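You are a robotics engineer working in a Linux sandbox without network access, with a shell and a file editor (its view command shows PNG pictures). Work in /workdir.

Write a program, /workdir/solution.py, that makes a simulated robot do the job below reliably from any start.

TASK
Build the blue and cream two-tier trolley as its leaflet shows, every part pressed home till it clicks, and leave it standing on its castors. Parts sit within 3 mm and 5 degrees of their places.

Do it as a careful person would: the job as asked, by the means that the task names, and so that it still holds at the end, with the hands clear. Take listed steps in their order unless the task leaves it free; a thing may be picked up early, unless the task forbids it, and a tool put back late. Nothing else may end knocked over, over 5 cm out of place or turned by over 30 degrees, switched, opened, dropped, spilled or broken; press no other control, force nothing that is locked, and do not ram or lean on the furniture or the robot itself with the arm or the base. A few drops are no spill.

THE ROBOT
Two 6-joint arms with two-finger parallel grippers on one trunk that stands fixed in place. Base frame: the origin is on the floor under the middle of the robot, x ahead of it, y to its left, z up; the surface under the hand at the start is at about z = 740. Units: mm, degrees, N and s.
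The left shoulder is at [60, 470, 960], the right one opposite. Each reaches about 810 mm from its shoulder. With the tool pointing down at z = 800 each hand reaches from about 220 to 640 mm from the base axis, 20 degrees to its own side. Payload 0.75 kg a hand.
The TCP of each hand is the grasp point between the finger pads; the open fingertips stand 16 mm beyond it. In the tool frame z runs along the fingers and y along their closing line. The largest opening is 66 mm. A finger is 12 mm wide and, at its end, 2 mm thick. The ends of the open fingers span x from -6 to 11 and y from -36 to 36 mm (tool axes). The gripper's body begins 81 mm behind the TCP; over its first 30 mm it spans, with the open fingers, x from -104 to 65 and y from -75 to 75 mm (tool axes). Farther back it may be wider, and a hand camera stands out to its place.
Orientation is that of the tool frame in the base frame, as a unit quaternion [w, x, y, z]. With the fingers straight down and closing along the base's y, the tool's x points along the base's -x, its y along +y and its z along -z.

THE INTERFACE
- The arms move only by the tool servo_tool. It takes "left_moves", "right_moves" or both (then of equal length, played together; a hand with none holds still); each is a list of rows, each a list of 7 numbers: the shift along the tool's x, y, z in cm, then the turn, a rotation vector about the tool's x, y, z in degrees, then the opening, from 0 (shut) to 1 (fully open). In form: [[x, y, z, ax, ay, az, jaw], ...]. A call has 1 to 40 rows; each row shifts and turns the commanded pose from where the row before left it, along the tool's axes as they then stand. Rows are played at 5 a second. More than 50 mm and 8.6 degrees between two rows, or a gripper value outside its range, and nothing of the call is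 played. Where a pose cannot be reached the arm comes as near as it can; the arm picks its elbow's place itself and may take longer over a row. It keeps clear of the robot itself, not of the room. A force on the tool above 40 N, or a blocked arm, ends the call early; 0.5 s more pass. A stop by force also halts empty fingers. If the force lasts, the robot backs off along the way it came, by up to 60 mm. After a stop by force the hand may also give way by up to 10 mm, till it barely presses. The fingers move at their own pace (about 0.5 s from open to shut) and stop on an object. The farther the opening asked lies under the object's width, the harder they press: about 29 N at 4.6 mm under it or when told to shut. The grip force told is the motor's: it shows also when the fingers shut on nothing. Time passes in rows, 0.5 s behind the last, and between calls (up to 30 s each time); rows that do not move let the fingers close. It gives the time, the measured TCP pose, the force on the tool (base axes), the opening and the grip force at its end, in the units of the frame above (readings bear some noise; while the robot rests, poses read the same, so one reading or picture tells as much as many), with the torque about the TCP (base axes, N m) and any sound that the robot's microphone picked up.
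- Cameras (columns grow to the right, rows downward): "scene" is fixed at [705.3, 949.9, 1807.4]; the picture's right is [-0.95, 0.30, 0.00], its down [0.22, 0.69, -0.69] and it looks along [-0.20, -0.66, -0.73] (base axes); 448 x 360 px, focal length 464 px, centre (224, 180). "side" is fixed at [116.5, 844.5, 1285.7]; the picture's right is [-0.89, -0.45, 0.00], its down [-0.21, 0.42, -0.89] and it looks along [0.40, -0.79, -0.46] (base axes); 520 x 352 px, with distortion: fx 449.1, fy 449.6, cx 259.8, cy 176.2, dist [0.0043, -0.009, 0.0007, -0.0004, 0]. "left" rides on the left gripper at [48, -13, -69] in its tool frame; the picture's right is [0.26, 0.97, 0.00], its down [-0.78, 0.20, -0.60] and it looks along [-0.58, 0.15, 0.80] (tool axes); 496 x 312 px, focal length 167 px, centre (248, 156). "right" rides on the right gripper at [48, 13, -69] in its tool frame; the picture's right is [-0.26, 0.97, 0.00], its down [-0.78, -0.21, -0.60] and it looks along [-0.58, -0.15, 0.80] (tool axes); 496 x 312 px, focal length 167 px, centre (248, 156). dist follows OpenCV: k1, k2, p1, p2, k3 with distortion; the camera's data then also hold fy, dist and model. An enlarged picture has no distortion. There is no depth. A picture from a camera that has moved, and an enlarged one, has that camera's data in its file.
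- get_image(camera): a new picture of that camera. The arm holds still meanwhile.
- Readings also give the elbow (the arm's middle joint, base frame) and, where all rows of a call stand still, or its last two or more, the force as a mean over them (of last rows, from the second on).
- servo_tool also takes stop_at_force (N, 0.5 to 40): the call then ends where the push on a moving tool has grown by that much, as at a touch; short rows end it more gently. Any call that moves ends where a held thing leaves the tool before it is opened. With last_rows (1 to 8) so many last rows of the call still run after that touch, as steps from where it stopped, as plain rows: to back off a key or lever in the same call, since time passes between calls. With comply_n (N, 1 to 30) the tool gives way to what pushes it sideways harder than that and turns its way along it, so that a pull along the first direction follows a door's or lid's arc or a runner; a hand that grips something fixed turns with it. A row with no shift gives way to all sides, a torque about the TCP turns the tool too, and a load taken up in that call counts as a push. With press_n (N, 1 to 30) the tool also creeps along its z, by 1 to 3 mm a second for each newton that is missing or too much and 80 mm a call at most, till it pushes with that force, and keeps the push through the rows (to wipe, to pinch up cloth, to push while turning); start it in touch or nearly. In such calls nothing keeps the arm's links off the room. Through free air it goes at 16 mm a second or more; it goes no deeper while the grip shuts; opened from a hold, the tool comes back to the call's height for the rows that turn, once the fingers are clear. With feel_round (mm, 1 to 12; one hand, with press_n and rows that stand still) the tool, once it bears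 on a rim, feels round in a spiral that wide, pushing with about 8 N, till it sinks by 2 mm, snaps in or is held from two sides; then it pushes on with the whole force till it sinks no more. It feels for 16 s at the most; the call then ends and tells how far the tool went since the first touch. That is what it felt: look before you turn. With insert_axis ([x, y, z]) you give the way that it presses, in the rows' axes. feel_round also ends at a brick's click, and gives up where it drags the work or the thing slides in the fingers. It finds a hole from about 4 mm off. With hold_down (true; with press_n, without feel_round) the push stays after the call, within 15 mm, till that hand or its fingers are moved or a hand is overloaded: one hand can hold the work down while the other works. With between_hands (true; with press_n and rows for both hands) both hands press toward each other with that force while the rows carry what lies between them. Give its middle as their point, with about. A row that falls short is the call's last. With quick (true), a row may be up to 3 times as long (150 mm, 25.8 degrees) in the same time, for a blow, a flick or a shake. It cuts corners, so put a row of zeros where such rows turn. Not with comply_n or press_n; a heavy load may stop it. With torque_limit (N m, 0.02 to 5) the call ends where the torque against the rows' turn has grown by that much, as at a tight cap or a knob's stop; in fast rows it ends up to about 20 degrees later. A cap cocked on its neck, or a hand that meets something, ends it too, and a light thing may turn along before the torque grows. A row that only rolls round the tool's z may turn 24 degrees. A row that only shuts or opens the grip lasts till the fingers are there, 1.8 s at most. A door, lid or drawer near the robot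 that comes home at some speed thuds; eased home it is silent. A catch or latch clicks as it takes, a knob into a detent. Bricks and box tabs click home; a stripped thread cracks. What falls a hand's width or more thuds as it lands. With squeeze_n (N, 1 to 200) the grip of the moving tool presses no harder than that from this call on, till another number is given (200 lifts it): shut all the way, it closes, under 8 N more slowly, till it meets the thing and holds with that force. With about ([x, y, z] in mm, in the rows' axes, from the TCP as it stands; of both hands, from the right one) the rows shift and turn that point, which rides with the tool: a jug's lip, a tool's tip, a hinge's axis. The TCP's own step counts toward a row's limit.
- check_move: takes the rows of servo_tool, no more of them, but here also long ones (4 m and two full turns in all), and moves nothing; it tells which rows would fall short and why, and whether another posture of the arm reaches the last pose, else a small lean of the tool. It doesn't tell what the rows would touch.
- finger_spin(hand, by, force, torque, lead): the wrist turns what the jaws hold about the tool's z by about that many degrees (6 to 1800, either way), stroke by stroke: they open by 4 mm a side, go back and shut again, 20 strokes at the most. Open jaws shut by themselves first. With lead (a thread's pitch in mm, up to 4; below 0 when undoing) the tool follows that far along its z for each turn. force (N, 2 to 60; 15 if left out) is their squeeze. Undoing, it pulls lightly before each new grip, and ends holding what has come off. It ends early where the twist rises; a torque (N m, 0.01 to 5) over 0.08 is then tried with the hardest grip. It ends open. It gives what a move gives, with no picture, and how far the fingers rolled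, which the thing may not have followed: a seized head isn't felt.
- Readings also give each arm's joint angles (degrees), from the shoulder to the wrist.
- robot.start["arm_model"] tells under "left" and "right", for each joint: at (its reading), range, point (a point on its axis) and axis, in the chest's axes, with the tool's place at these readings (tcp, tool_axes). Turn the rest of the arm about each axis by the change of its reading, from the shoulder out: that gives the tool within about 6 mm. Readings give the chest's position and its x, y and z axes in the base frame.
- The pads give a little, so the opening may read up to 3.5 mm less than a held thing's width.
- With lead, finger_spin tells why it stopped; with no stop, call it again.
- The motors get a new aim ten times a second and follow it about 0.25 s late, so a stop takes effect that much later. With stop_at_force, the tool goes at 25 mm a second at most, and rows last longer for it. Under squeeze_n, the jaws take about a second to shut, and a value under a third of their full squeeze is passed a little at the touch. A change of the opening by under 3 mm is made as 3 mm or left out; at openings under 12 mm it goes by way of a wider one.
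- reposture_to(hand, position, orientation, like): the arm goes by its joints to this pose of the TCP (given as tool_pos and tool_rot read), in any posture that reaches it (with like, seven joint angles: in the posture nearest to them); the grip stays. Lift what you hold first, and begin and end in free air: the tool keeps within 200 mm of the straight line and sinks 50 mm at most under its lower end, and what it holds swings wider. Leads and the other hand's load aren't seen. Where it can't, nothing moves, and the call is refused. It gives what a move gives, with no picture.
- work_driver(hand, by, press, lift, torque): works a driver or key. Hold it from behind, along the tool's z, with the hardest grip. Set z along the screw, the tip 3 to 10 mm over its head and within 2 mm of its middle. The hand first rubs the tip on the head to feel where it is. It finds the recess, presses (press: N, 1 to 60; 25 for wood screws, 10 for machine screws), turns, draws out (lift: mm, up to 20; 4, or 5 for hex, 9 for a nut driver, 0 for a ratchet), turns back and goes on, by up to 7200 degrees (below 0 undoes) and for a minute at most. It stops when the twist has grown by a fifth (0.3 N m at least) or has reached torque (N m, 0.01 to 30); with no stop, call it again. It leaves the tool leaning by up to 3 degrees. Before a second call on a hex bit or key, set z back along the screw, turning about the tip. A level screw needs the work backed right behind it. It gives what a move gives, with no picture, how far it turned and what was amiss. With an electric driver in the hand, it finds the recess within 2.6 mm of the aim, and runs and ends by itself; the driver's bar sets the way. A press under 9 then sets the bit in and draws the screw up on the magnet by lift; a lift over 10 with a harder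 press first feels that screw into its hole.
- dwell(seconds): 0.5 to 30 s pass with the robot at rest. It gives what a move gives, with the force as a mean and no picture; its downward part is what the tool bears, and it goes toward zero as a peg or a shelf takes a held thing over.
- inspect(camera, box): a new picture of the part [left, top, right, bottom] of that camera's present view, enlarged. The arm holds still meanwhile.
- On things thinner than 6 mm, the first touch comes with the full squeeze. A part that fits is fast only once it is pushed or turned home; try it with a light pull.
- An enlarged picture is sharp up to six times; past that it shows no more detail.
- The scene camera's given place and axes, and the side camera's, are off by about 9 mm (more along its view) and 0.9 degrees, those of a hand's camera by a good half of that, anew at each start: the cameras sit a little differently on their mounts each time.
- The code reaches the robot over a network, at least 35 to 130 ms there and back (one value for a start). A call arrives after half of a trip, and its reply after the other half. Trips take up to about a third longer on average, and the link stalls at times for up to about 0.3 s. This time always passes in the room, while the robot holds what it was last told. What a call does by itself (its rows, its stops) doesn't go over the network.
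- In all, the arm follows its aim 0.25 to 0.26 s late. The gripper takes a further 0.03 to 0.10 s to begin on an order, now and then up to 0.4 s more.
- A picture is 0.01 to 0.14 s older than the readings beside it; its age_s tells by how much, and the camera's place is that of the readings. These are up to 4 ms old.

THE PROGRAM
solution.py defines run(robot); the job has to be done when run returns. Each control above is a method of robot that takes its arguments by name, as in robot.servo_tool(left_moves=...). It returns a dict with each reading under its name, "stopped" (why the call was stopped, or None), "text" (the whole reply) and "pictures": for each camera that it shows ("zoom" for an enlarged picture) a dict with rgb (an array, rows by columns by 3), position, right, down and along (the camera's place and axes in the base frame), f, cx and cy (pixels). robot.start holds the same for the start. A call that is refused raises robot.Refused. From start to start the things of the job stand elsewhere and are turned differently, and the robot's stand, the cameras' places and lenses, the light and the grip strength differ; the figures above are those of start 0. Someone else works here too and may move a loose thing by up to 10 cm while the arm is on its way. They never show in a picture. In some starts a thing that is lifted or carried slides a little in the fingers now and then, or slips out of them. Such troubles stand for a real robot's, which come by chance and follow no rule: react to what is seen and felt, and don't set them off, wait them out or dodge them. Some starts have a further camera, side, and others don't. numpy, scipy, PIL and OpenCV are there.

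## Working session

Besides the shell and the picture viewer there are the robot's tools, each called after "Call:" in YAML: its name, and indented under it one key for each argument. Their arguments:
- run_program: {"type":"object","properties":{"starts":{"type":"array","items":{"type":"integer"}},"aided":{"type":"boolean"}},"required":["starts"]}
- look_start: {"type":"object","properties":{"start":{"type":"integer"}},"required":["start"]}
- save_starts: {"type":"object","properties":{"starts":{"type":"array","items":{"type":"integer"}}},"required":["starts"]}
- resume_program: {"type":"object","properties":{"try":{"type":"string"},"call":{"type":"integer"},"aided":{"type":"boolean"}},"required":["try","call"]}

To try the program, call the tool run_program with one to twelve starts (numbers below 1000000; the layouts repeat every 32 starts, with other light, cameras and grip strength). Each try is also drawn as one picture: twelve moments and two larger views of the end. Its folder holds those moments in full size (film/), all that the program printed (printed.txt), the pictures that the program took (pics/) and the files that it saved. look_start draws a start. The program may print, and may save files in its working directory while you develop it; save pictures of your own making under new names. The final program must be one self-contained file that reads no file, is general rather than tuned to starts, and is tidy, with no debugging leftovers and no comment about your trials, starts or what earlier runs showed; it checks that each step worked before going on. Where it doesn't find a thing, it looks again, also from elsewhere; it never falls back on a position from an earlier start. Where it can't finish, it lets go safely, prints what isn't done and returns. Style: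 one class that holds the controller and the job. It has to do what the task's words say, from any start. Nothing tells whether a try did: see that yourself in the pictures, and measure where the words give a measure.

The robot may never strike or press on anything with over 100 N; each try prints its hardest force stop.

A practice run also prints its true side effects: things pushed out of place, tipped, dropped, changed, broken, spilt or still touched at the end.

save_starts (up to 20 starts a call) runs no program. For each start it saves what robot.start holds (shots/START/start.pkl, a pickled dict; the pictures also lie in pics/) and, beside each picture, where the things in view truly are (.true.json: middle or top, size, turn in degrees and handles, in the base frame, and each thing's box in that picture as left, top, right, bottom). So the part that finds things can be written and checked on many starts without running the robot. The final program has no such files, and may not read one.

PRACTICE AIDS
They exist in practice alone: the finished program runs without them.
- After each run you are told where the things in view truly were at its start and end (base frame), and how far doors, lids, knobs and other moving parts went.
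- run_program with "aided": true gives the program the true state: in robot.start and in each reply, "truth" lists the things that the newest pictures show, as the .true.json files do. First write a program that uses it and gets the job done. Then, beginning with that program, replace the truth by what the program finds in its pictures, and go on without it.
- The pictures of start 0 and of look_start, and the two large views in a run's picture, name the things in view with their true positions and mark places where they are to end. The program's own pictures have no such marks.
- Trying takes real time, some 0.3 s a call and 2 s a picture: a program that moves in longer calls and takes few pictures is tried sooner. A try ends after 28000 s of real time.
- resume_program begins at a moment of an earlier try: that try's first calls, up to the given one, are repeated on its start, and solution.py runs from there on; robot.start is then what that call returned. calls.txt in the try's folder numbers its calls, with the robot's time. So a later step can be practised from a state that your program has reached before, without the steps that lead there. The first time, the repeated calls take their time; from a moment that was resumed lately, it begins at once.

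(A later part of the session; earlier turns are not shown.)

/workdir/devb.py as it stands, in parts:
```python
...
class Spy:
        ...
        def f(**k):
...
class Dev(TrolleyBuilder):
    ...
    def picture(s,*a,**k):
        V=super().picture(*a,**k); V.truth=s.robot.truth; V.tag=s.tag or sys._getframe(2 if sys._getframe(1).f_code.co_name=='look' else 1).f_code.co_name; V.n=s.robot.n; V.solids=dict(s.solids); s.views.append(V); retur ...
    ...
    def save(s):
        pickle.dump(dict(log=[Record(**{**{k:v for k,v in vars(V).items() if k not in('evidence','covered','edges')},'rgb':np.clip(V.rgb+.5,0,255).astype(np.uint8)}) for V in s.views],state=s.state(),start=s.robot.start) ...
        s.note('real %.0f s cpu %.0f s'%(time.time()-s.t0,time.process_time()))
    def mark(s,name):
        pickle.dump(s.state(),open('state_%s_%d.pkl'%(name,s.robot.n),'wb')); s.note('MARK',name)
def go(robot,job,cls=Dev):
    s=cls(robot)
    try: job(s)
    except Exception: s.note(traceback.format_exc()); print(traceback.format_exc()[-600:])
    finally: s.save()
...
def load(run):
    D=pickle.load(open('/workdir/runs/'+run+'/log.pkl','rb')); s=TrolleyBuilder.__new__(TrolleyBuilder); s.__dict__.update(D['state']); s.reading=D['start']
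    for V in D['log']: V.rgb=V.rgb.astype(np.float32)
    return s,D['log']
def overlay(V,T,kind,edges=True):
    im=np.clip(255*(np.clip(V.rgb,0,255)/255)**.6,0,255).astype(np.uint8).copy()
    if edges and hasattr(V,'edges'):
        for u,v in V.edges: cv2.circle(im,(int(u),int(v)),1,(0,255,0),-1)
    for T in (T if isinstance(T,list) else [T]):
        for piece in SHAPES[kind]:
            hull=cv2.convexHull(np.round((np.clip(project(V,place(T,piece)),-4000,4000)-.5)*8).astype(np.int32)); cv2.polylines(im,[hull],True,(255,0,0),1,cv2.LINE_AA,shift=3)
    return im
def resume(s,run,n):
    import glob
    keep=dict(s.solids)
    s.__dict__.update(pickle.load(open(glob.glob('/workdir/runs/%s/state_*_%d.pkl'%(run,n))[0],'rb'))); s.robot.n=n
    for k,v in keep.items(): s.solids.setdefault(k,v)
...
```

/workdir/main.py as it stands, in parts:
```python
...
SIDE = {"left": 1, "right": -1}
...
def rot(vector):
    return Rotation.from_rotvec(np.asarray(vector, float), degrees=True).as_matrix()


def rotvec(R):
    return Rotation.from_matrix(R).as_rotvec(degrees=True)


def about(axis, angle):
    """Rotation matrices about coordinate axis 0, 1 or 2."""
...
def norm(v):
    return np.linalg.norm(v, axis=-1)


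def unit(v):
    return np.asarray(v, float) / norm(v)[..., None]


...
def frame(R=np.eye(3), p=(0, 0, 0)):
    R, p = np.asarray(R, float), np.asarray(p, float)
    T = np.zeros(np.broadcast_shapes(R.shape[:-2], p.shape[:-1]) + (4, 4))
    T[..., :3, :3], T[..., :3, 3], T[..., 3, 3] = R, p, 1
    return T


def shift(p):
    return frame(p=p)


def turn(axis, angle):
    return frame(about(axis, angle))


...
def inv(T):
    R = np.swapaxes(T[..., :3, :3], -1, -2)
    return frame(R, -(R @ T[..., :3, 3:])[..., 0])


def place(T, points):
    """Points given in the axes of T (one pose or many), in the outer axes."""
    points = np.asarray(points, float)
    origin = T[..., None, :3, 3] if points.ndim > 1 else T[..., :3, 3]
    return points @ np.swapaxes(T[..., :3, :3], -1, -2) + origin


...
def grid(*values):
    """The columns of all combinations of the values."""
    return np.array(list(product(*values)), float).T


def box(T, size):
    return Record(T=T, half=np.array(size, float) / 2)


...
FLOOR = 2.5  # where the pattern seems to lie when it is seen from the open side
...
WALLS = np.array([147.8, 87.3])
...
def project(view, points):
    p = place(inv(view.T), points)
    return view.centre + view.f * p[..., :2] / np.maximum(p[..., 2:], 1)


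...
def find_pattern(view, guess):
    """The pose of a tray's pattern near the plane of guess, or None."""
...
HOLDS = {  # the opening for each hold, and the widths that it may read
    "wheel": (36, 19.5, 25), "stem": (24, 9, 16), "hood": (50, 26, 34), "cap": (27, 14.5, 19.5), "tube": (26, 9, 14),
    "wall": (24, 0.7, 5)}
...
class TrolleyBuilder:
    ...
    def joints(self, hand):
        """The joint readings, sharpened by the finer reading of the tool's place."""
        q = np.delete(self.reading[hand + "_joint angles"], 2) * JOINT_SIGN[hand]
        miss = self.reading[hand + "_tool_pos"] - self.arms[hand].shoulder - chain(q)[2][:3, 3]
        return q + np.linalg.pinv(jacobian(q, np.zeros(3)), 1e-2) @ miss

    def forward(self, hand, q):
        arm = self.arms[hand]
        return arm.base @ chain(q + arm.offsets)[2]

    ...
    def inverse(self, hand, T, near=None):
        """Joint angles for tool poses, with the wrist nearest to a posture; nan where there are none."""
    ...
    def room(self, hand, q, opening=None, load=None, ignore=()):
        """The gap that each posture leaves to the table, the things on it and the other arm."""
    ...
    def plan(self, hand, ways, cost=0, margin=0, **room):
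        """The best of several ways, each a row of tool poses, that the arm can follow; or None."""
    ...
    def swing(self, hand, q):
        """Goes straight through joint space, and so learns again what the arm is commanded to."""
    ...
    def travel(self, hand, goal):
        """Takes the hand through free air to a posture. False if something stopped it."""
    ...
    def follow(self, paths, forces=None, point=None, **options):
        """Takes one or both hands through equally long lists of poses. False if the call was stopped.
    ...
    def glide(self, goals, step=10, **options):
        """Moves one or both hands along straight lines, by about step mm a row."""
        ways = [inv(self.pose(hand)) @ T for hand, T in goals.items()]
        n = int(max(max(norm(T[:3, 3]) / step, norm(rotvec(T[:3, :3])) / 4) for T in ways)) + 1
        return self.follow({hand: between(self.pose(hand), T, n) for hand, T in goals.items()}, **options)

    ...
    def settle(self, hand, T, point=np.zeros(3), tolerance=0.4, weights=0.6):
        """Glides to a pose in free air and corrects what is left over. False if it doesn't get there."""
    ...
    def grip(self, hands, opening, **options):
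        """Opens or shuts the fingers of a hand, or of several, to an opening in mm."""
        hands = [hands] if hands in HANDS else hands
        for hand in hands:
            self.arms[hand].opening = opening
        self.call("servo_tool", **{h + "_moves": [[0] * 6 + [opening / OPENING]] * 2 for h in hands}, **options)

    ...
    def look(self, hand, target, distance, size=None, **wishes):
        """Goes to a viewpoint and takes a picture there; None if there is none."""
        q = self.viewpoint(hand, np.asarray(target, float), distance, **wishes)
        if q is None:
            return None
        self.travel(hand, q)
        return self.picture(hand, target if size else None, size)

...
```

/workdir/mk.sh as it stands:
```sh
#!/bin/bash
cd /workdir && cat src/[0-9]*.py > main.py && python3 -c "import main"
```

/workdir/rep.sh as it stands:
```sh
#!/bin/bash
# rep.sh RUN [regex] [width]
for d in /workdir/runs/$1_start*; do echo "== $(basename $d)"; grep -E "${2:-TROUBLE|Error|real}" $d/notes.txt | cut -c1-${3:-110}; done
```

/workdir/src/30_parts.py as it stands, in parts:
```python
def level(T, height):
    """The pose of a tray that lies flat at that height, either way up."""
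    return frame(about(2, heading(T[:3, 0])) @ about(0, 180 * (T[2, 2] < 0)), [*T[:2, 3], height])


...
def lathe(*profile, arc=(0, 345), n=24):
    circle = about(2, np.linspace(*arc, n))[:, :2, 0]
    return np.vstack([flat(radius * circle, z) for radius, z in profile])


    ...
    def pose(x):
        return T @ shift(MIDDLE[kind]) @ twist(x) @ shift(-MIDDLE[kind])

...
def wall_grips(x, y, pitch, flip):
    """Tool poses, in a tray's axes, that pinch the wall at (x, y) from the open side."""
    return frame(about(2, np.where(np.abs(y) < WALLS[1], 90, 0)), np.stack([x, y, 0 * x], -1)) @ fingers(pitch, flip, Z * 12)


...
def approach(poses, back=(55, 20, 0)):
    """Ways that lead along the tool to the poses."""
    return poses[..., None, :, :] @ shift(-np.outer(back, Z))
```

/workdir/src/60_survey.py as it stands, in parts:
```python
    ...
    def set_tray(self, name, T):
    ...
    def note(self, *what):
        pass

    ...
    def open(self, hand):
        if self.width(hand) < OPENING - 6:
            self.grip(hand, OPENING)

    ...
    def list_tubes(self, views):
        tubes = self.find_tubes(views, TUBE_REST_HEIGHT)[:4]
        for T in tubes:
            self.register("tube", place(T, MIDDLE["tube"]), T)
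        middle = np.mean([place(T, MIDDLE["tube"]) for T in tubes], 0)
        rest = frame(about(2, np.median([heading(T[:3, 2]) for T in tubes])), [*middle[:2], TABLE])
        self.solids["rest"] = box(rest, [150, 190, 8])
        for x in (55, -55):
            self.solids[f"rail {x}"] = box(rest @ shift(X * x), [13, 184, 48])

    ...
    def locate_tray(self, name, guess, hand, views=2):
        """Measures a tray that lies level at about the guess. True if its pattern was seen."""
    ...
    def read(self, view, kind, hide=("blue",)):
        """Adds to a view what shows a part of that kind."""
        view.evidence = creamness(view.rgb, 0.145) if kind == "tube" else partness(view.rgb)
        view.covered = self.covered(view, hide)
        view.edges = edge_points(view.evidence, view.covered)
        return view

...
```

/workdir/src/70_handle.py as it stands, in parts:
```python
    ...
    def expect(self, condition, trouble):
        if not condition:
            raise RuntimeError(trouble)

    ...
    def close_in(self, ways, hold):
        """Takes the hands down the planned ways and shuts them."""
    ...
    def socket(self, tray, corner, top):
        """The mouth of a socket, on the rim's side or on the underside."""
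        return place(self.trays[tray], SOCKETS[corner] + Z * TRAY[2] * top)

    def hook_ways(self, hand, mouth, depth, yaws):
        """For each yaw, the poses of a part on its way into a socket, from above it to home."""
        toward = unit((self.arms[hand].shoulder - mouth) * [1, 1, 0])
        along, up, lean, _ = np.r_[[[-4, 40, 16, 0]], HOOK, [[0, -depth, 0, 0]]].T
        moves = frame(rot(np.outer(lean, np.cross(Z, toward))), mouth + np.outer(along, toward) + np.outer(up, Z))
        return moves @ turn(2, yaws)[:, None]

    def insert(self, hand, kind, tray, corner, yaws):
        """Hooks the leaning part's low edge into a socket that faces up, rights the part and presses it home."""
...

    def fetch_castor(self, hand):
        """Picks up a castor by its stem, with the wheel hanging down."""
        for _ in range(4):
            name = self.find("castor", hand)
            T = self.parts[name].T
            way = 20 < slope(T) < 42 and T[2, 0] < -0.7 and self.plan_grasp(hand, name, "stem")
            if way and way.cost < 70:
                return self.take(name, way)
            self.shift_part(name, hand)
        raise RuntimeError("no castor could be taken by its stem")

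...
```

```bash
cd /workdir && python3 - <<'EOF'
p='src/70_handle.py'; s=open(p).read()
s=s.replace('''    def fetch_castor(self, hand):''','''    def steady(self, hand, tray):
        """Holds the trolley by a tray's wall, on the hand's own side."""
        self.expect(self.locate_tray(tray, self.trays[tray], hand, 1), f"the {tray} tray is not to be seen")
        T = self.trays[tray] @ turn(2, 180 * (self.trays[tray][1, 0] < 0))
        spots = np.array([[WALLS[0], 0], [WALLS[0], 30], [90, WALLS[1]], [50, WALLS[1]], [10, WALLS[1]]]) * [SIDE[hand], 1]
        spot, pitch, flip = grid(range(len(spots)), range(-45, 46, 15), (0, 180))
        grips = wall_grips(*spots[spot.astype(int)].T, pitch, flip)
        way = self.plan(hand, approach(T @ grips), np.abs(pitch) / 5, margin=2, opening=HOLDS["wall"][0], ignore=[tray])
        self.expect(way, "the trolley can't be held")
        self.note("steady", spots[int(spot[way.index])], pitch[way.index], way.cost, way.q[-1])
        self.grip(hand, HOLDS["wall"][0])
        self.expect(self.travel(hand, way.q[0]), "the arm met something")
        self.close_in([way], "wall")

    def fetch_castor(self, hand):''')
open(p,'w').write(s)
p='src/60_survey.py'; s=open(p).read()
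s=s.replace('box(rest @ shift(X * x), [13, 184, 48])','box(rest @ shift(X * x), [21, 184, 48])')
open(p,'w').write(s)
EOF
./mk.sh; cat > solution.py <<'EOF'
import sys; sys.path.insert(0,'/workdir')
from devb import *
def hook(lean,F,h,far):
    L=np.array([[-5,11,1,0],[-5,6,1,0],[-5,3,1,0],[-5,.5,1,0],[-3,h,1,0],[1,h,1,0],[5,h,1,0],[far,h,1,0],[far,h-1,.8,1],[far-1,h-2,.6,1],[far-2,h-3,.4,1],[far-3,h-4,.2,1],[far-4,-8,0,1]])
    return L*[1,1,lean,F]
def job(s):
    resume(s,'044_start0',433)
    hand='left'; arm=s.arms[hand]; tip=arm.inside[:3,3]
    c=max(range(4),key=lambda c:s.socket('blue',c,True)@[1,1,0]); home=s.socket('blue',c,True)
    yaw=min(range(0,360,15),key=lambda y:norm(rotvec((s.hook_ways(hand,home,19,np.array([y]))[0,0]@inv(arm.inside)@inv(s.pose(hand)))[:3,:3])))
    s.steady('right','blue'); s.mark('held'); home=s.socket('blue',c,True)
    for name,H,ang in (('away',hook(28,0,-1.5,10),180),('tang',hook(30,0,-1.5,12),-90),('tang2',hook(30,0,-1.5,12),90)):
      for off in ((0,0),(3,0),(0,3),(-3,0),(0,-3)):
        s.recheck('blue','right'); m=s.socket('blue',c,True)
        t=about(2,ang)@unit((arm.shoulder-m)*[1,1,0]); n=np.cross(Z,t)
        P=frame(rot(np.outer(H[:,2],n)),m+off[0]*t+off[1]*n+np.outer(H[:,0],t)+np.outer(H[:,1],Z))@turn(2,yaw)@inv(arm.inside)
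        q=s.inverse(hand,P)
        if np.isnan(q).any() or s.room(hand,q,load=np.zeros((0,4))).min()<-3: s.note('no reach',name,s.room(hand,q,load=np.zeros((0,4)))); break
        s.settle(hand,P[0],tip,1)
        s.follow({hand:P[1:8]},np.outer(H[1:8,3],-Z),tip); a=place(s.pose(hand),tip)-m
        s.follow({hand:P[8:]},np.outer(H[8:,3],-Z),tip); b=place(s.pose(hand),tip)-m
        s.recheck('blue','right'); d=s.socket('blue',c,True)-m
        B=np.c_[t,n,Z]; s.note('TRIAL',name,off,'drag',a@B,'end',b@B,'tray',d@B)
        s.swing(hand,s.joints(hand)); s.glide({hand:shift(Z*(18-b[2]))@s.pose(hand)},5)
class D(Dev):
    def recheck(s,name,hand):
        tray=s.trays[name]; f=find_pattern(s.picture(hand),tray@shift(Z*FLOOR)); s.note('re',f and (len(f.points),f.lead,f.T[:3,3]))
        if f: s.set_tray(name,level(f.T,tray[2,3]))
def run(robot): go(robot,job,D)
EOF
```

```text
(no output)
```

Call:
resume_program:
  try: "044_start0"
  call: 433

```text
start 0: the program ran to its end; ended at 701 s after 63 calls; force stops 0; side effects: trolley tray is still touched; trolley tube3 is still touched; picture: runs/045_start0/film.png
truly, at the start (base frame, mm): blue trolley tray middle [500.0, 10.0, 757.0], turned -90.0 degrees; blue castor middle [653.0, 357.0, 749.0], turned -80.0 degrees; blue castor middle [557.0, 454.0, 749.0], turned -161.0 degrees; blue castor middle [470.0, 187.0, 749.0], turned -168.0 degrees; blue castor middle [366.0, 138.0, 749.0], turned -135.0 degrees; cream tube middle [520.0, 388.0, 762.0], turned -90.0 degrees; cream tube middle [520.0, 343.0, 762.0], turned -90.0 degrees; cream tube middle [520.0, 298.0, 762.0], turned -90.0 degrees; cream tube middle [520.0, 253.0, 762.0], turned -90.0 degrees; cream trolley tray middle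 [480.0, -361.0, 757.0], turned -6.0 degrees; blue end cap middle [575.0, 190.0, 749.0], turned 80.0 degrees; blue end cap middle [374.0, 17.0, 749.0], turned -43.0 degrees; blue end cap middle [395.0, -175.0, 749.0], turned 48.0 degrees; blue end cap middle [269.0, -2.0, 749.0], turned 119.0 degrees; fourth blue castor swivel middle [382.0, 154.0, 755.0], turned to 0.3 degrees (shut 0.0, open 360.0); fourth blue castor wheel middle [386.0, 158.0, 756.0], turned to -2.8 degrees (shut 0.0, open 360.0)
truly, at the end (base frame, mm): blue trolley tray middle [472.0, -13.0, 795.0], turned -89.0 degrees; blue castor middle [550.0, 127.0, 781.0], turned 159.0 degrees; cream tube middle [520.0, 389.0, 762.0], turned -90.0 degrees; cream tube middle [520.0, 344.0, 762.0], turned -90.0 degrees; cream tube middle [520.0, 300.0, 762.0], turned -90.0 degrees; cream tube middle [541.0, 115.0, 919.0], turned 10.0 degrees; cream trolley tray middle [480.0, -361.0, 757.0], turned -6.0 degrees; blue end cap middle [575.0, 190.0, 749.0], turned 80.0 degrees; blue end cap middle [374.0, 17.0, 749.0], turned -43.0 degrees; blue end cap middle [269.0, -2.0, 749.0], turned 119.0 degrees; second blue castor wheel middle [402.0, -152.0, 759.0], turned to 10.2 degrees (shut 0.0, open 360.0); first blue castor swivel middle [560.0, -152.0, 765.0], turned to -47.5 degrees (shut 0.0, open 360.0); third blue castor swivel middle [556.0, 128.0, 760.0], turned to -32.7 degrees (shut 0.0, open 360.0); third blue castor wheel middle [558.0, 128.0, 754.0], turned to -83.3 degrees (shut 0.0, open 360.0); fourth blue castor swivel middle [385.0, 129.0, 760.0], turned to -81.4 degrees (shut 0.0, open 360.0); fourth blue castor wheel middle [384.0, 130.0, 754.0], turned to 347.3 degrees (shut 0.0, open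 360.0)
truly, parts that move: fourth blue castor swivel turns from 0 (shut) to 360 (open) degrees: 0.3 at the start, -81.4 to 0.3 on the way, -81.4 at the end; fourth blue castor wheel turns from 0 (shut) to 360 (open) degrees: -2.8 at the start, -2.8 to 354.4 on the way, 347.3 at the end; third blue castor swivel turns from 0 (shut) to 360 (open) degrees: -27.1 at the start, -35.8 to -22.1 on the way, -32.7 at the end; first blue castor swivel turns from 0 (shut) to 360 (open) degrees: -49.2 at the start, -49.2 to -47.5 on the way, -47.5 at the end; third blue castor wheel turns from 0 (shut) to 360 (open) degrees: -62.2 at the start, -89.1 to -61.4 on the way, -83.3 at the end; first blue castor wheel turns from 0 (shut) to 360 (open) degrees: -39.8 at the start, -39.8 to -39.8 on the way, -39.8 at the end; second blue castor wheel turns from 0 (shut) to 360 (open) degrees: 8.9 at the start, 8.9 to 10.2 on the way, 10.2 at the end; second blue castor swivel turns from 0 (shut) to 360 (open) degrees: -8.2 at the start, -8.2 to -6.2 on the way, -6.2 at the end
```

```bash
cd /workdir && head -8 runs/045_start0/notes.txt | cut -c1-140; ./rep.sh 045 'TRIAL|TEXT|STOP|reach|Error|real|MARK' 150
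```

```text
[436 t612 v1] tray blue 133 [481.13 -11.88 777.63] [-0. -0.  1.] 90.38
[436 t612 v1] steady [-147.8    0. ] 0.0 1.07 [37.48 45.28 69.76 -3.33 67.37 39.09]
[442 t621 v1] took wall [1.6]
[442 t621 v1] MARK held
[444 t622 v2] re (35, np.float64(5.209772949871791), array([480.88, -11.68, 777.43]))
[444 t622 v2] no reach away [27.79 25.76 24.54 23.52 21.28 18.43 15.58  -inf 17.73 23.96 29.96 30.   23.24]
[446 t623 v3] re (36, np.float64(5.232777078414955), array([480.97, -11.66, 777.36]))
[446 t623 v3] no reach tang [ -3.21  -7.22 -10.22 -12.72 -14.72   -inf   -inf   -inf -20.02 -12.63  -1.92   9.7   20.15]
== 045_start0
[442 t621 v1] MARK held
[444 t622 v2] no reach away [27.79 25.76 24.54 23.52 21.28 18.43 15.58  -inf 17.73 23.96 29.96 30.   23.24]
[446 t623 v3] no reach tang [ -3.21  -7.22 -10.22 -12.72 -14.72   -inf   -inf   -inf -20.02 -12.63  -1.92   9.7   20.15]
[455 t637 v5] TRIAL tang2 (0, 0) drag [ 1.58 -2.31 -1.77] end [ 8.95  0.13 -7.81] tray [ 5.   -4.29  0.  ]
[465 t653 v7] TRIAL tang2 (3, 0) drag [14.19  0.3  -1.35] end [10.68  1.93 -2.01] tray [-1.11  1.7   0.  ]
[475 t668 v9] TRIAL tang2 (0, 3) drag [13.12  3.16 -1.29] end [10.04  5.86 -2.03] tray [-0.88  0.96  0.  ]
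[484 t682 v11] TRIAL tang2 (-3, 0) drag [ 4.42  1.08 -1.68] end [10.92  1.77 -1.92] tray [-0.55  1.96  0.  ]
[494 t698 v13] TRIAL tang2 (0, -3) drag [12.28 -3.62 -1.36] end [11.09 -0.92 -2.04] tray [-0.31  0.45  0.  ]
[496 t701 v13] real 48 s cpu 1 s
```

```bash
cd /workdir && grep ' re ' runs/045_start0/notes.txt | cut -c1-110 | tail -11 | awk 'NR%2==1'; python3 - <<'EOF'
import sys; sys.path.insert(0,'/workdir')
from devb import *
from PIL import Image
s,L=load('044_start0')
a=s.arms['left']; print(a.inside)
ims=[]
for V in [v for v in L if v.hand=='left'][3:5]:
    T=V.T@inv(a.eye)@a.inside; ims.append(overlay(V,T,'tube',False))
V=[v for v in L if v.tag=='take'][0]
s0=pickle.load(open('runs/042_start0/state_upright_408.pkl','rb'))
ims.append(cv2.resize(overlay(V,[p.T for p in s0['parts'].values() if p.kind=='tube'],'tube',False),(496,312)))
V=[v for v in L if v.hand=='left'][-1]; ims.append(overlay(V,V.T@inv(a.eye)@a.inside,'tube',False))
Image.fromarray(np.vstack([np.hstack(ims[:2]),np.hstack(ims[2:])])).save('tmp/a.png')
EOF
```

```text
[446 t623 v3] re (36, np.float64(5.232777078414955), array([480.97, -11.66, 777.36]))
[455 t637 v5] re (36, np.float64(3.9525314411610992), array([478.64, -15.43, 778.34]))
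[465 t653 v7] re (36, np.float64(5.2302673351524085), array([482.08, -13.98, 779.04]))
[475 t668 v9] re (36, np.float64(5.228379319026114), array([482.52, -13.54, 779.41]))
[484 t682 v11] re (36, np.float64(5.232284655235212), array([482.97, -13.31, 779.78]))
[494 t698 v13] re (37, np.float64(5.231819780911039), array([482.42, -13.13, 779.78]))
[[ -0.33   0.     0.94 -52.03]
 [  0.     1.     0.     0.  ]
 [ -0.94   0.    -0.33  26.75]
 [  0.     0.     0.     1.  ]]
```

View /workdir/tmp/a.png

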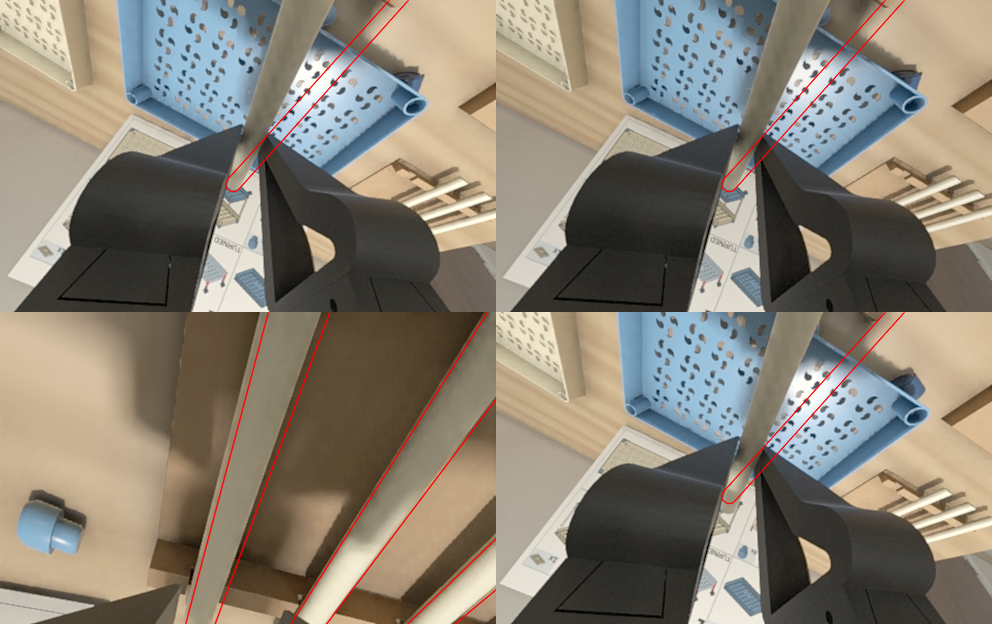

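```bash
cd /workdir && python3 - <<'EOF'
import sys; sys.path.insert(0,'/workdir')
from devb import *
from PIL import Image
s,L=load('045_start0')
st=pickle.load(open('runs/044_start0/state_hover_433.pkl','rb'))
q=st['arms']['left'].command; print(q); print(s.forward('left',q))
q=s.arms['left'].command; print(q); print(s.forward('left',q))
ims=[overlay(V,[],'tube',False) for V in (L[1],L[4],L[6],L[-1])]
Image.fromarray(np.vstack([np.hstack(ims[:2]),np.hstack(ims[2:])])).save('tmp/a.png')
EOF
ls runs/045_start0/film | head -20
```

```text
[-14.38  46.12  81.24 -96.43  72.51 -42.47]
[[ -0.23  -0.97   0.06 550.98]
 [ -0.17  -0.02  -0.99 142.66]
 [  0.96  -0.24  -0.16 911.16]
 [  0.     0.     0.     1.  ]]
[-16.43  46.64  74.1  -85.09  69.05 -64.12]
[[ -0.04  -1.     0.01 555.1 ]
 [ -0.31   0.01  -0.95 126.15]
 [  0.95  -0.04  -0.31 908.17]
 [  0.     0.     0.     1.  ]]
00_571s.png
01_571s.png
02_601s.png
03_601s.png
04_601s.png
05_636s.png
06_636s.png
07_671s.png
08_671s.png
09_671s.png
10_701s.png
11_701s.png
```

View /workdir/tmp/a.png

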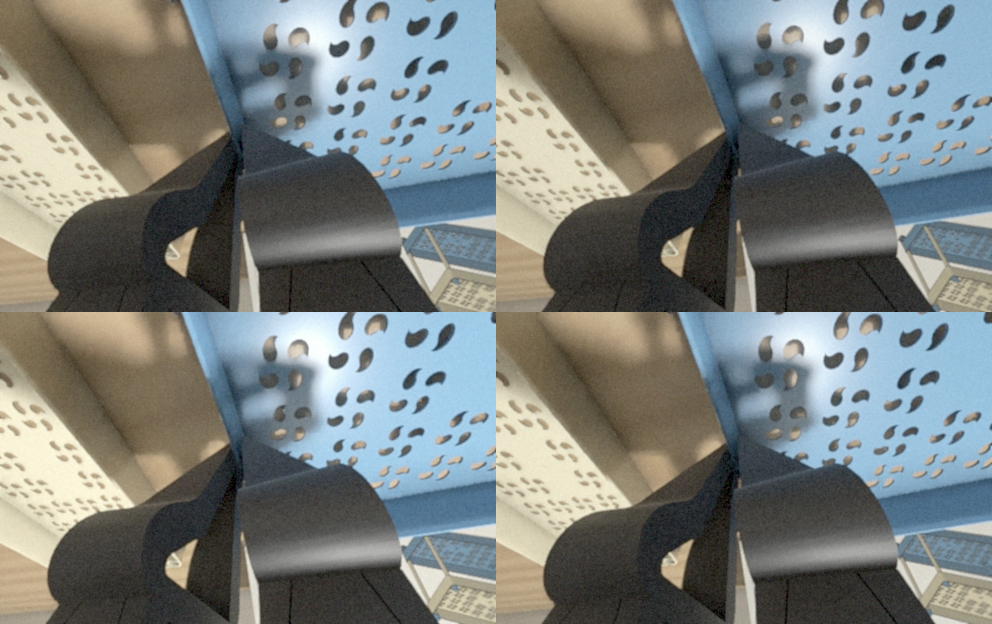

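```bash
cd /workdir && cat > solution.py <<'EOF'
import sys; sys.path.insert(0,'/workdir')
from devb import *
def hook(lean,F,h,far):
    L=np.array([[-5.5,11,1,0],[-5.5,6,1,0],[-5.5,2,1,0],[-5.5,h,1,0],[-3,h,1,0],[0,h,1,0],[3,h,1,0],[far,h,1,0],[far,h-1,.8,1],[far-1,h-2,.6,1],[far-2,h-3,.4,1],[far-3,h-4,.2,1],[far-4,-9,0,1]])
    return L*[1,1,lean,F]
def job(s):
    resume(s,'044_start0',433)
    hand='left'; arm=s.arms[hand]; tip=arm.inside[:3,3]
    c=max(range(4),key=lambda c:s.socket('blue',c,True)@[1,1,0]); home=s.socket('blue',c,True)
    yaw=min(range(0,360,15),key=lambda y:norm(rotvec((s.hook_ways(hand,home,19,np.array([y]))[0,0]@inv(arm.inside)@inv(s.pose(hand)))[:3,:3])))
    s.look('right',home,200,direction=[-.3,-1,.8],ignore=['blue'])
    def shot():
        V=s.picture('right',s.socket('blue',c,True)+Z*5,50); V.tag='z'; V.tube=s.pose(hand)@arm.inside; V.mouth=s.socket('blue',c,True)
        return place(s.pose(hand),tip)
    for name,H,ang in (('away',hook(24,0,-2.5,6),180),):
      for off in ((0,0),(2.5,0),(0,2.5),(-2.5,0),(0,-2.5),(0,0)):
        s.recheck('blue','right'); m=s.socket('blue',c,True)
        t=about(2,ang)@unit((arm.shoulder-m)*[1,1,0]); n=np.cross(Z,t)
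        P=frame(rot(np.outer(H[:,2],n)),m+off[0]*t+off[1]*n+np.outer(H[:,0],t)+np.outer(H[:,1],Z))@turn(2,yaw)@inv(arm.inside)
        s.settle(hand,P[0],tip,1); shot()
        s.follow({hand:P[1:4]}); a0=shot()-m
        s.follow({hand:P[4:8]}); a=shot()-m
        s.follow({hand:P[8:]}); s.recheck('blue','right'); b=shot()-m; d=s.socket('blue',c,True)-m
        B=np.c_[t,n,Z]; s.note('TRIAL',name,off,'down',a0@B,'drag',a@B,'end',b@B,'tray',d@B)
        s.swing(hand,s.joints(hand)); s.glide({hand:shift(Z*(18-b[2]))@s.pose(hand)},5)
class D(Dev):
    def recheck(s,name,hand):
        tray=s.trays[name]; f=find_pattern(s.picture(hand),tray@shift(Z*FLOOR)); s.note('re',f and (len(f.points),f.lead,f.T[:3,3]))
        if f: s.set_tray(name,level(f.T,tray[2,3]))
def run(robot): go(robot,job,D)
EOF
cat > tmp/zoom.py <<'EOF'
import sys; sys.path.insert(0,'/workdir')
from devb import *
from PIL import Image
s,L=load(sys.argv[1]); ims=[]
for V in [v for v in L if v.tag=='z']:
    im=np.clip(255*(np.clip(V.rgb,0,255)/255)**.6,0,255).astype(np.uint8).copy()
    for P,col in ((place(V.tube,lathe((6.2,0),(6.2,40))),(255,0,0)),(V.mouth+lathe((6.75,0)),(0,255,0))):
        cv2.polylines(im,[cv2.convexHull(np.round((project(V,P)-.5)*8).astype(np.int32))],True,col,1,cv2.LINE_AA,shift=3)
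    h,w=im.shape[:2]; c=project(V,V.mouth+Z*6).astype(int); r=int(22*V.f/norm(V.T[:3,3]-V.mouth))
    im=np.pad(im,((r,r),(r,r),(0,0)))[c[1]:c[1]+2*r,c[0]:c[0]+2*r]; ims.append(cv2.resize(im,(200,200),interpolation=cv2.INTER_AREA))
k=int(sys.argv[2]); ims+=[0*ims[0]]*(-len(ims)%k)
Image.fromarray(np.hstack([np.vstack(ims[i:i+k]) for i in range(0,len(ims),k)])).save('tmp/a.png')
EOF
```

```text
(no output)
```

Call:
resume_program:
  try: "044_start0"
  call: 433

```text
start 0: the program ran to its end; ended at 739 s after 121 calls; force stops 0; side effects: trolley tube3 is still touched; picture: runs/046_start0/film.png
truly, at the start (base frame, mm): blue trolley tray middle [500.0, 10.0, 757.0], turned -90.0 degrees; blue castor middle [653.0, 357.0, 749.0], turned -80.0 degrees; blue castor middle [557.0, 454.0, 749.0], turned -161.0 degrees; blue castor middle [470.0, 187.0, 749.0], turned -168.0 degrees; blue castor middle [366.0, 138.0, 749.0], turned -135.0 degrees; cream tube middle [520.0, 388.0, 762.0], turned -90.0 degrees; cream tube middle [520.0, 343.0, 762.0], turned -90.0 degrees; cream tube middle [520.0, 298.0, 762.0], turned -90.0 degrees; cream tube middle [520.0, 253.0, 762.0], turned -90.0 degrees; cream trolley tray middle [480.0, -361.0, 757.0], turned -6.0 degrees; blue end cap middle [575.0, 190.0, 749.0], turned 80.0 degrees; blue end cap middle [374.0, 17.0, 749.0], turned -43.0 degrees; blue end cap middle [395.0, -175.0, 749.0], turned 48.0 degrees; blue end cap middle [269.0, -2.0, 749.0], turned 119.0 degrees; fourth blue castor swivel middle [382.0, 154.0, 755.0], turned to 0.3 degrees (shut 0.0, open 360.0); fourth blue castor wheel middle [386.0, 158.0, 756.0], turned to -2.8 degrees (shut 0.0, open 360.0)
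truly, at the end (base frame, mm): blue trolley tray middle [476.0, -21.0, 792.0], turned -93.0 degrees; cream tube middle [520.0, 389.0, 762.0], turned -90.0 degrees; cream tube middle [520.0, 344.0, 762.0], turned -90.0 degrees; cream tube middle [520.0, 300.0, 762.0], turned -90.0 degrees; cream tube middle [553.0, 126.0, 919.0], turned 9.0 degrees; cream trolley tray middle [480.0, -361.0, 757.0], turned -6.0 degrees; blue end cap middle [575.0, 190.0, 749.0], turned 80.0 degrees; blue end cap middle [374.0, 17.0, 749.0], turned -43.0 degrees; blue end cap middle [269.0, -2.0, 749.0], turned 119.0 degrees; third blue castor swivel middle [566.0, 121.0, 760.0], turned to -93.2 degrees (shut 0.0, open 360.0); third blue castor wheel middle [566.0, 122.0, 753.0], turned to -16.9 degrees (shut 0.0, open 360.0); fourth blue castor swivel middle [399.0, 127.0, 760.0], turned to -85.5 degrees (shut 0.0, open 360.0); fourth blue castor wheel middle [397.0, 128.0, 753.0], turned to 351.6 degrees (shut 0.0, open 360.0); trolley leaflet middle [731.0, 8.0, 873.0], turned -86.0 degrees; tube rest middle [520.0, 321.0, 751.0], turned -90.0 degrees; first blue castor swivel middle [553.0, -161.0, 760.0], turned to -85.1 degrees (shut 0.0, open 360.0)
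truly, parts that move: fourth blue castor swivel turns from 0 (shut) to 360 (open) degrees: 0.3 at the start, -91.5 to 0.3 on the way, -85.5 at the end; fourth blue castor wheel turns from 0 (shut) to 360 (open) degrees: -2.8 at the start, -2.8 to 367.1 on the way, 351.6 at the end; third blue castor swivel turns from 0 (shut) to 360 (open) degrees: -27.1 at the start, -113.4 to -27.1 on the way, -93.2 at the end; third blue castor wheel turns from 0 (shut) to 360 (open) degrees: -62.2 at the start, -74.2 to -14.5 on the way, -16.9 at the end; first blue castor swivel turns from 0 (shut) to 360 (open) degrees: -49.2 at the start, -85.1 to -49.2 on the way, -85.1 at the end
```

```bash
cd /workdir && ./rep.sh 046 'TRIAL|TEXT|STOP|reach|Error|real|MARK' 170; grep ' re ' runs/046_start0/notes.txt | head -2; python3 tmp/zoom.py 046_start0 4
```

```text
== 046_start0
[453 t630 v7] TRIAL away (0, 0) down [-6.92  0.22 -1.42] drag [ 8.08  0.79 -3.37] end [-1.05 -2.6  -8.54] tray [0. 0. 0.]
[476 t655 v13] TRIAL away (2.5, 0) down [-4.29  0.13 -1.8 ] drag [ 8.92 -0.29 -2.56] end [ 3.02 -1.26 -8.16] tray [0. 0. 0.]
[494 t674 v19] TRIAL away (0, 2.5) down [-6.18  2.03 -0.32] drag [ 6.6   3.42 -0.07] end [ 6.5   0.57 -2.27] tray [0. 0. 0.]
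[513 t695 v25] TRIAL away (-2.5, 0) down [-9.83 -0.29 -5.21] drag [ 5.55 -0.12  0.6 ] end [ 1.14  0.29 -2.16] tray [0. 0. 0.]
[533 t716 v31] TRIAL away (0, -2.5) down [-7.81 -2.43 -0.09] drag [ 8.33 -3.8   0.25] end [ 2.13  1.25 -2.34] tray [0. 0. 0.]
[552 t736 v37] TRIAL away (0, 0) down [-7.54 -0.88 -5.32] drag [7.29 1.4  0.19] end [ 4.05  0.05 -2.41] tray [0. 0. 0.]
[554 t739 v37] real 63 s cpu 1 s
[438 t613 v2] re None
[451 t629 v6] re None
```

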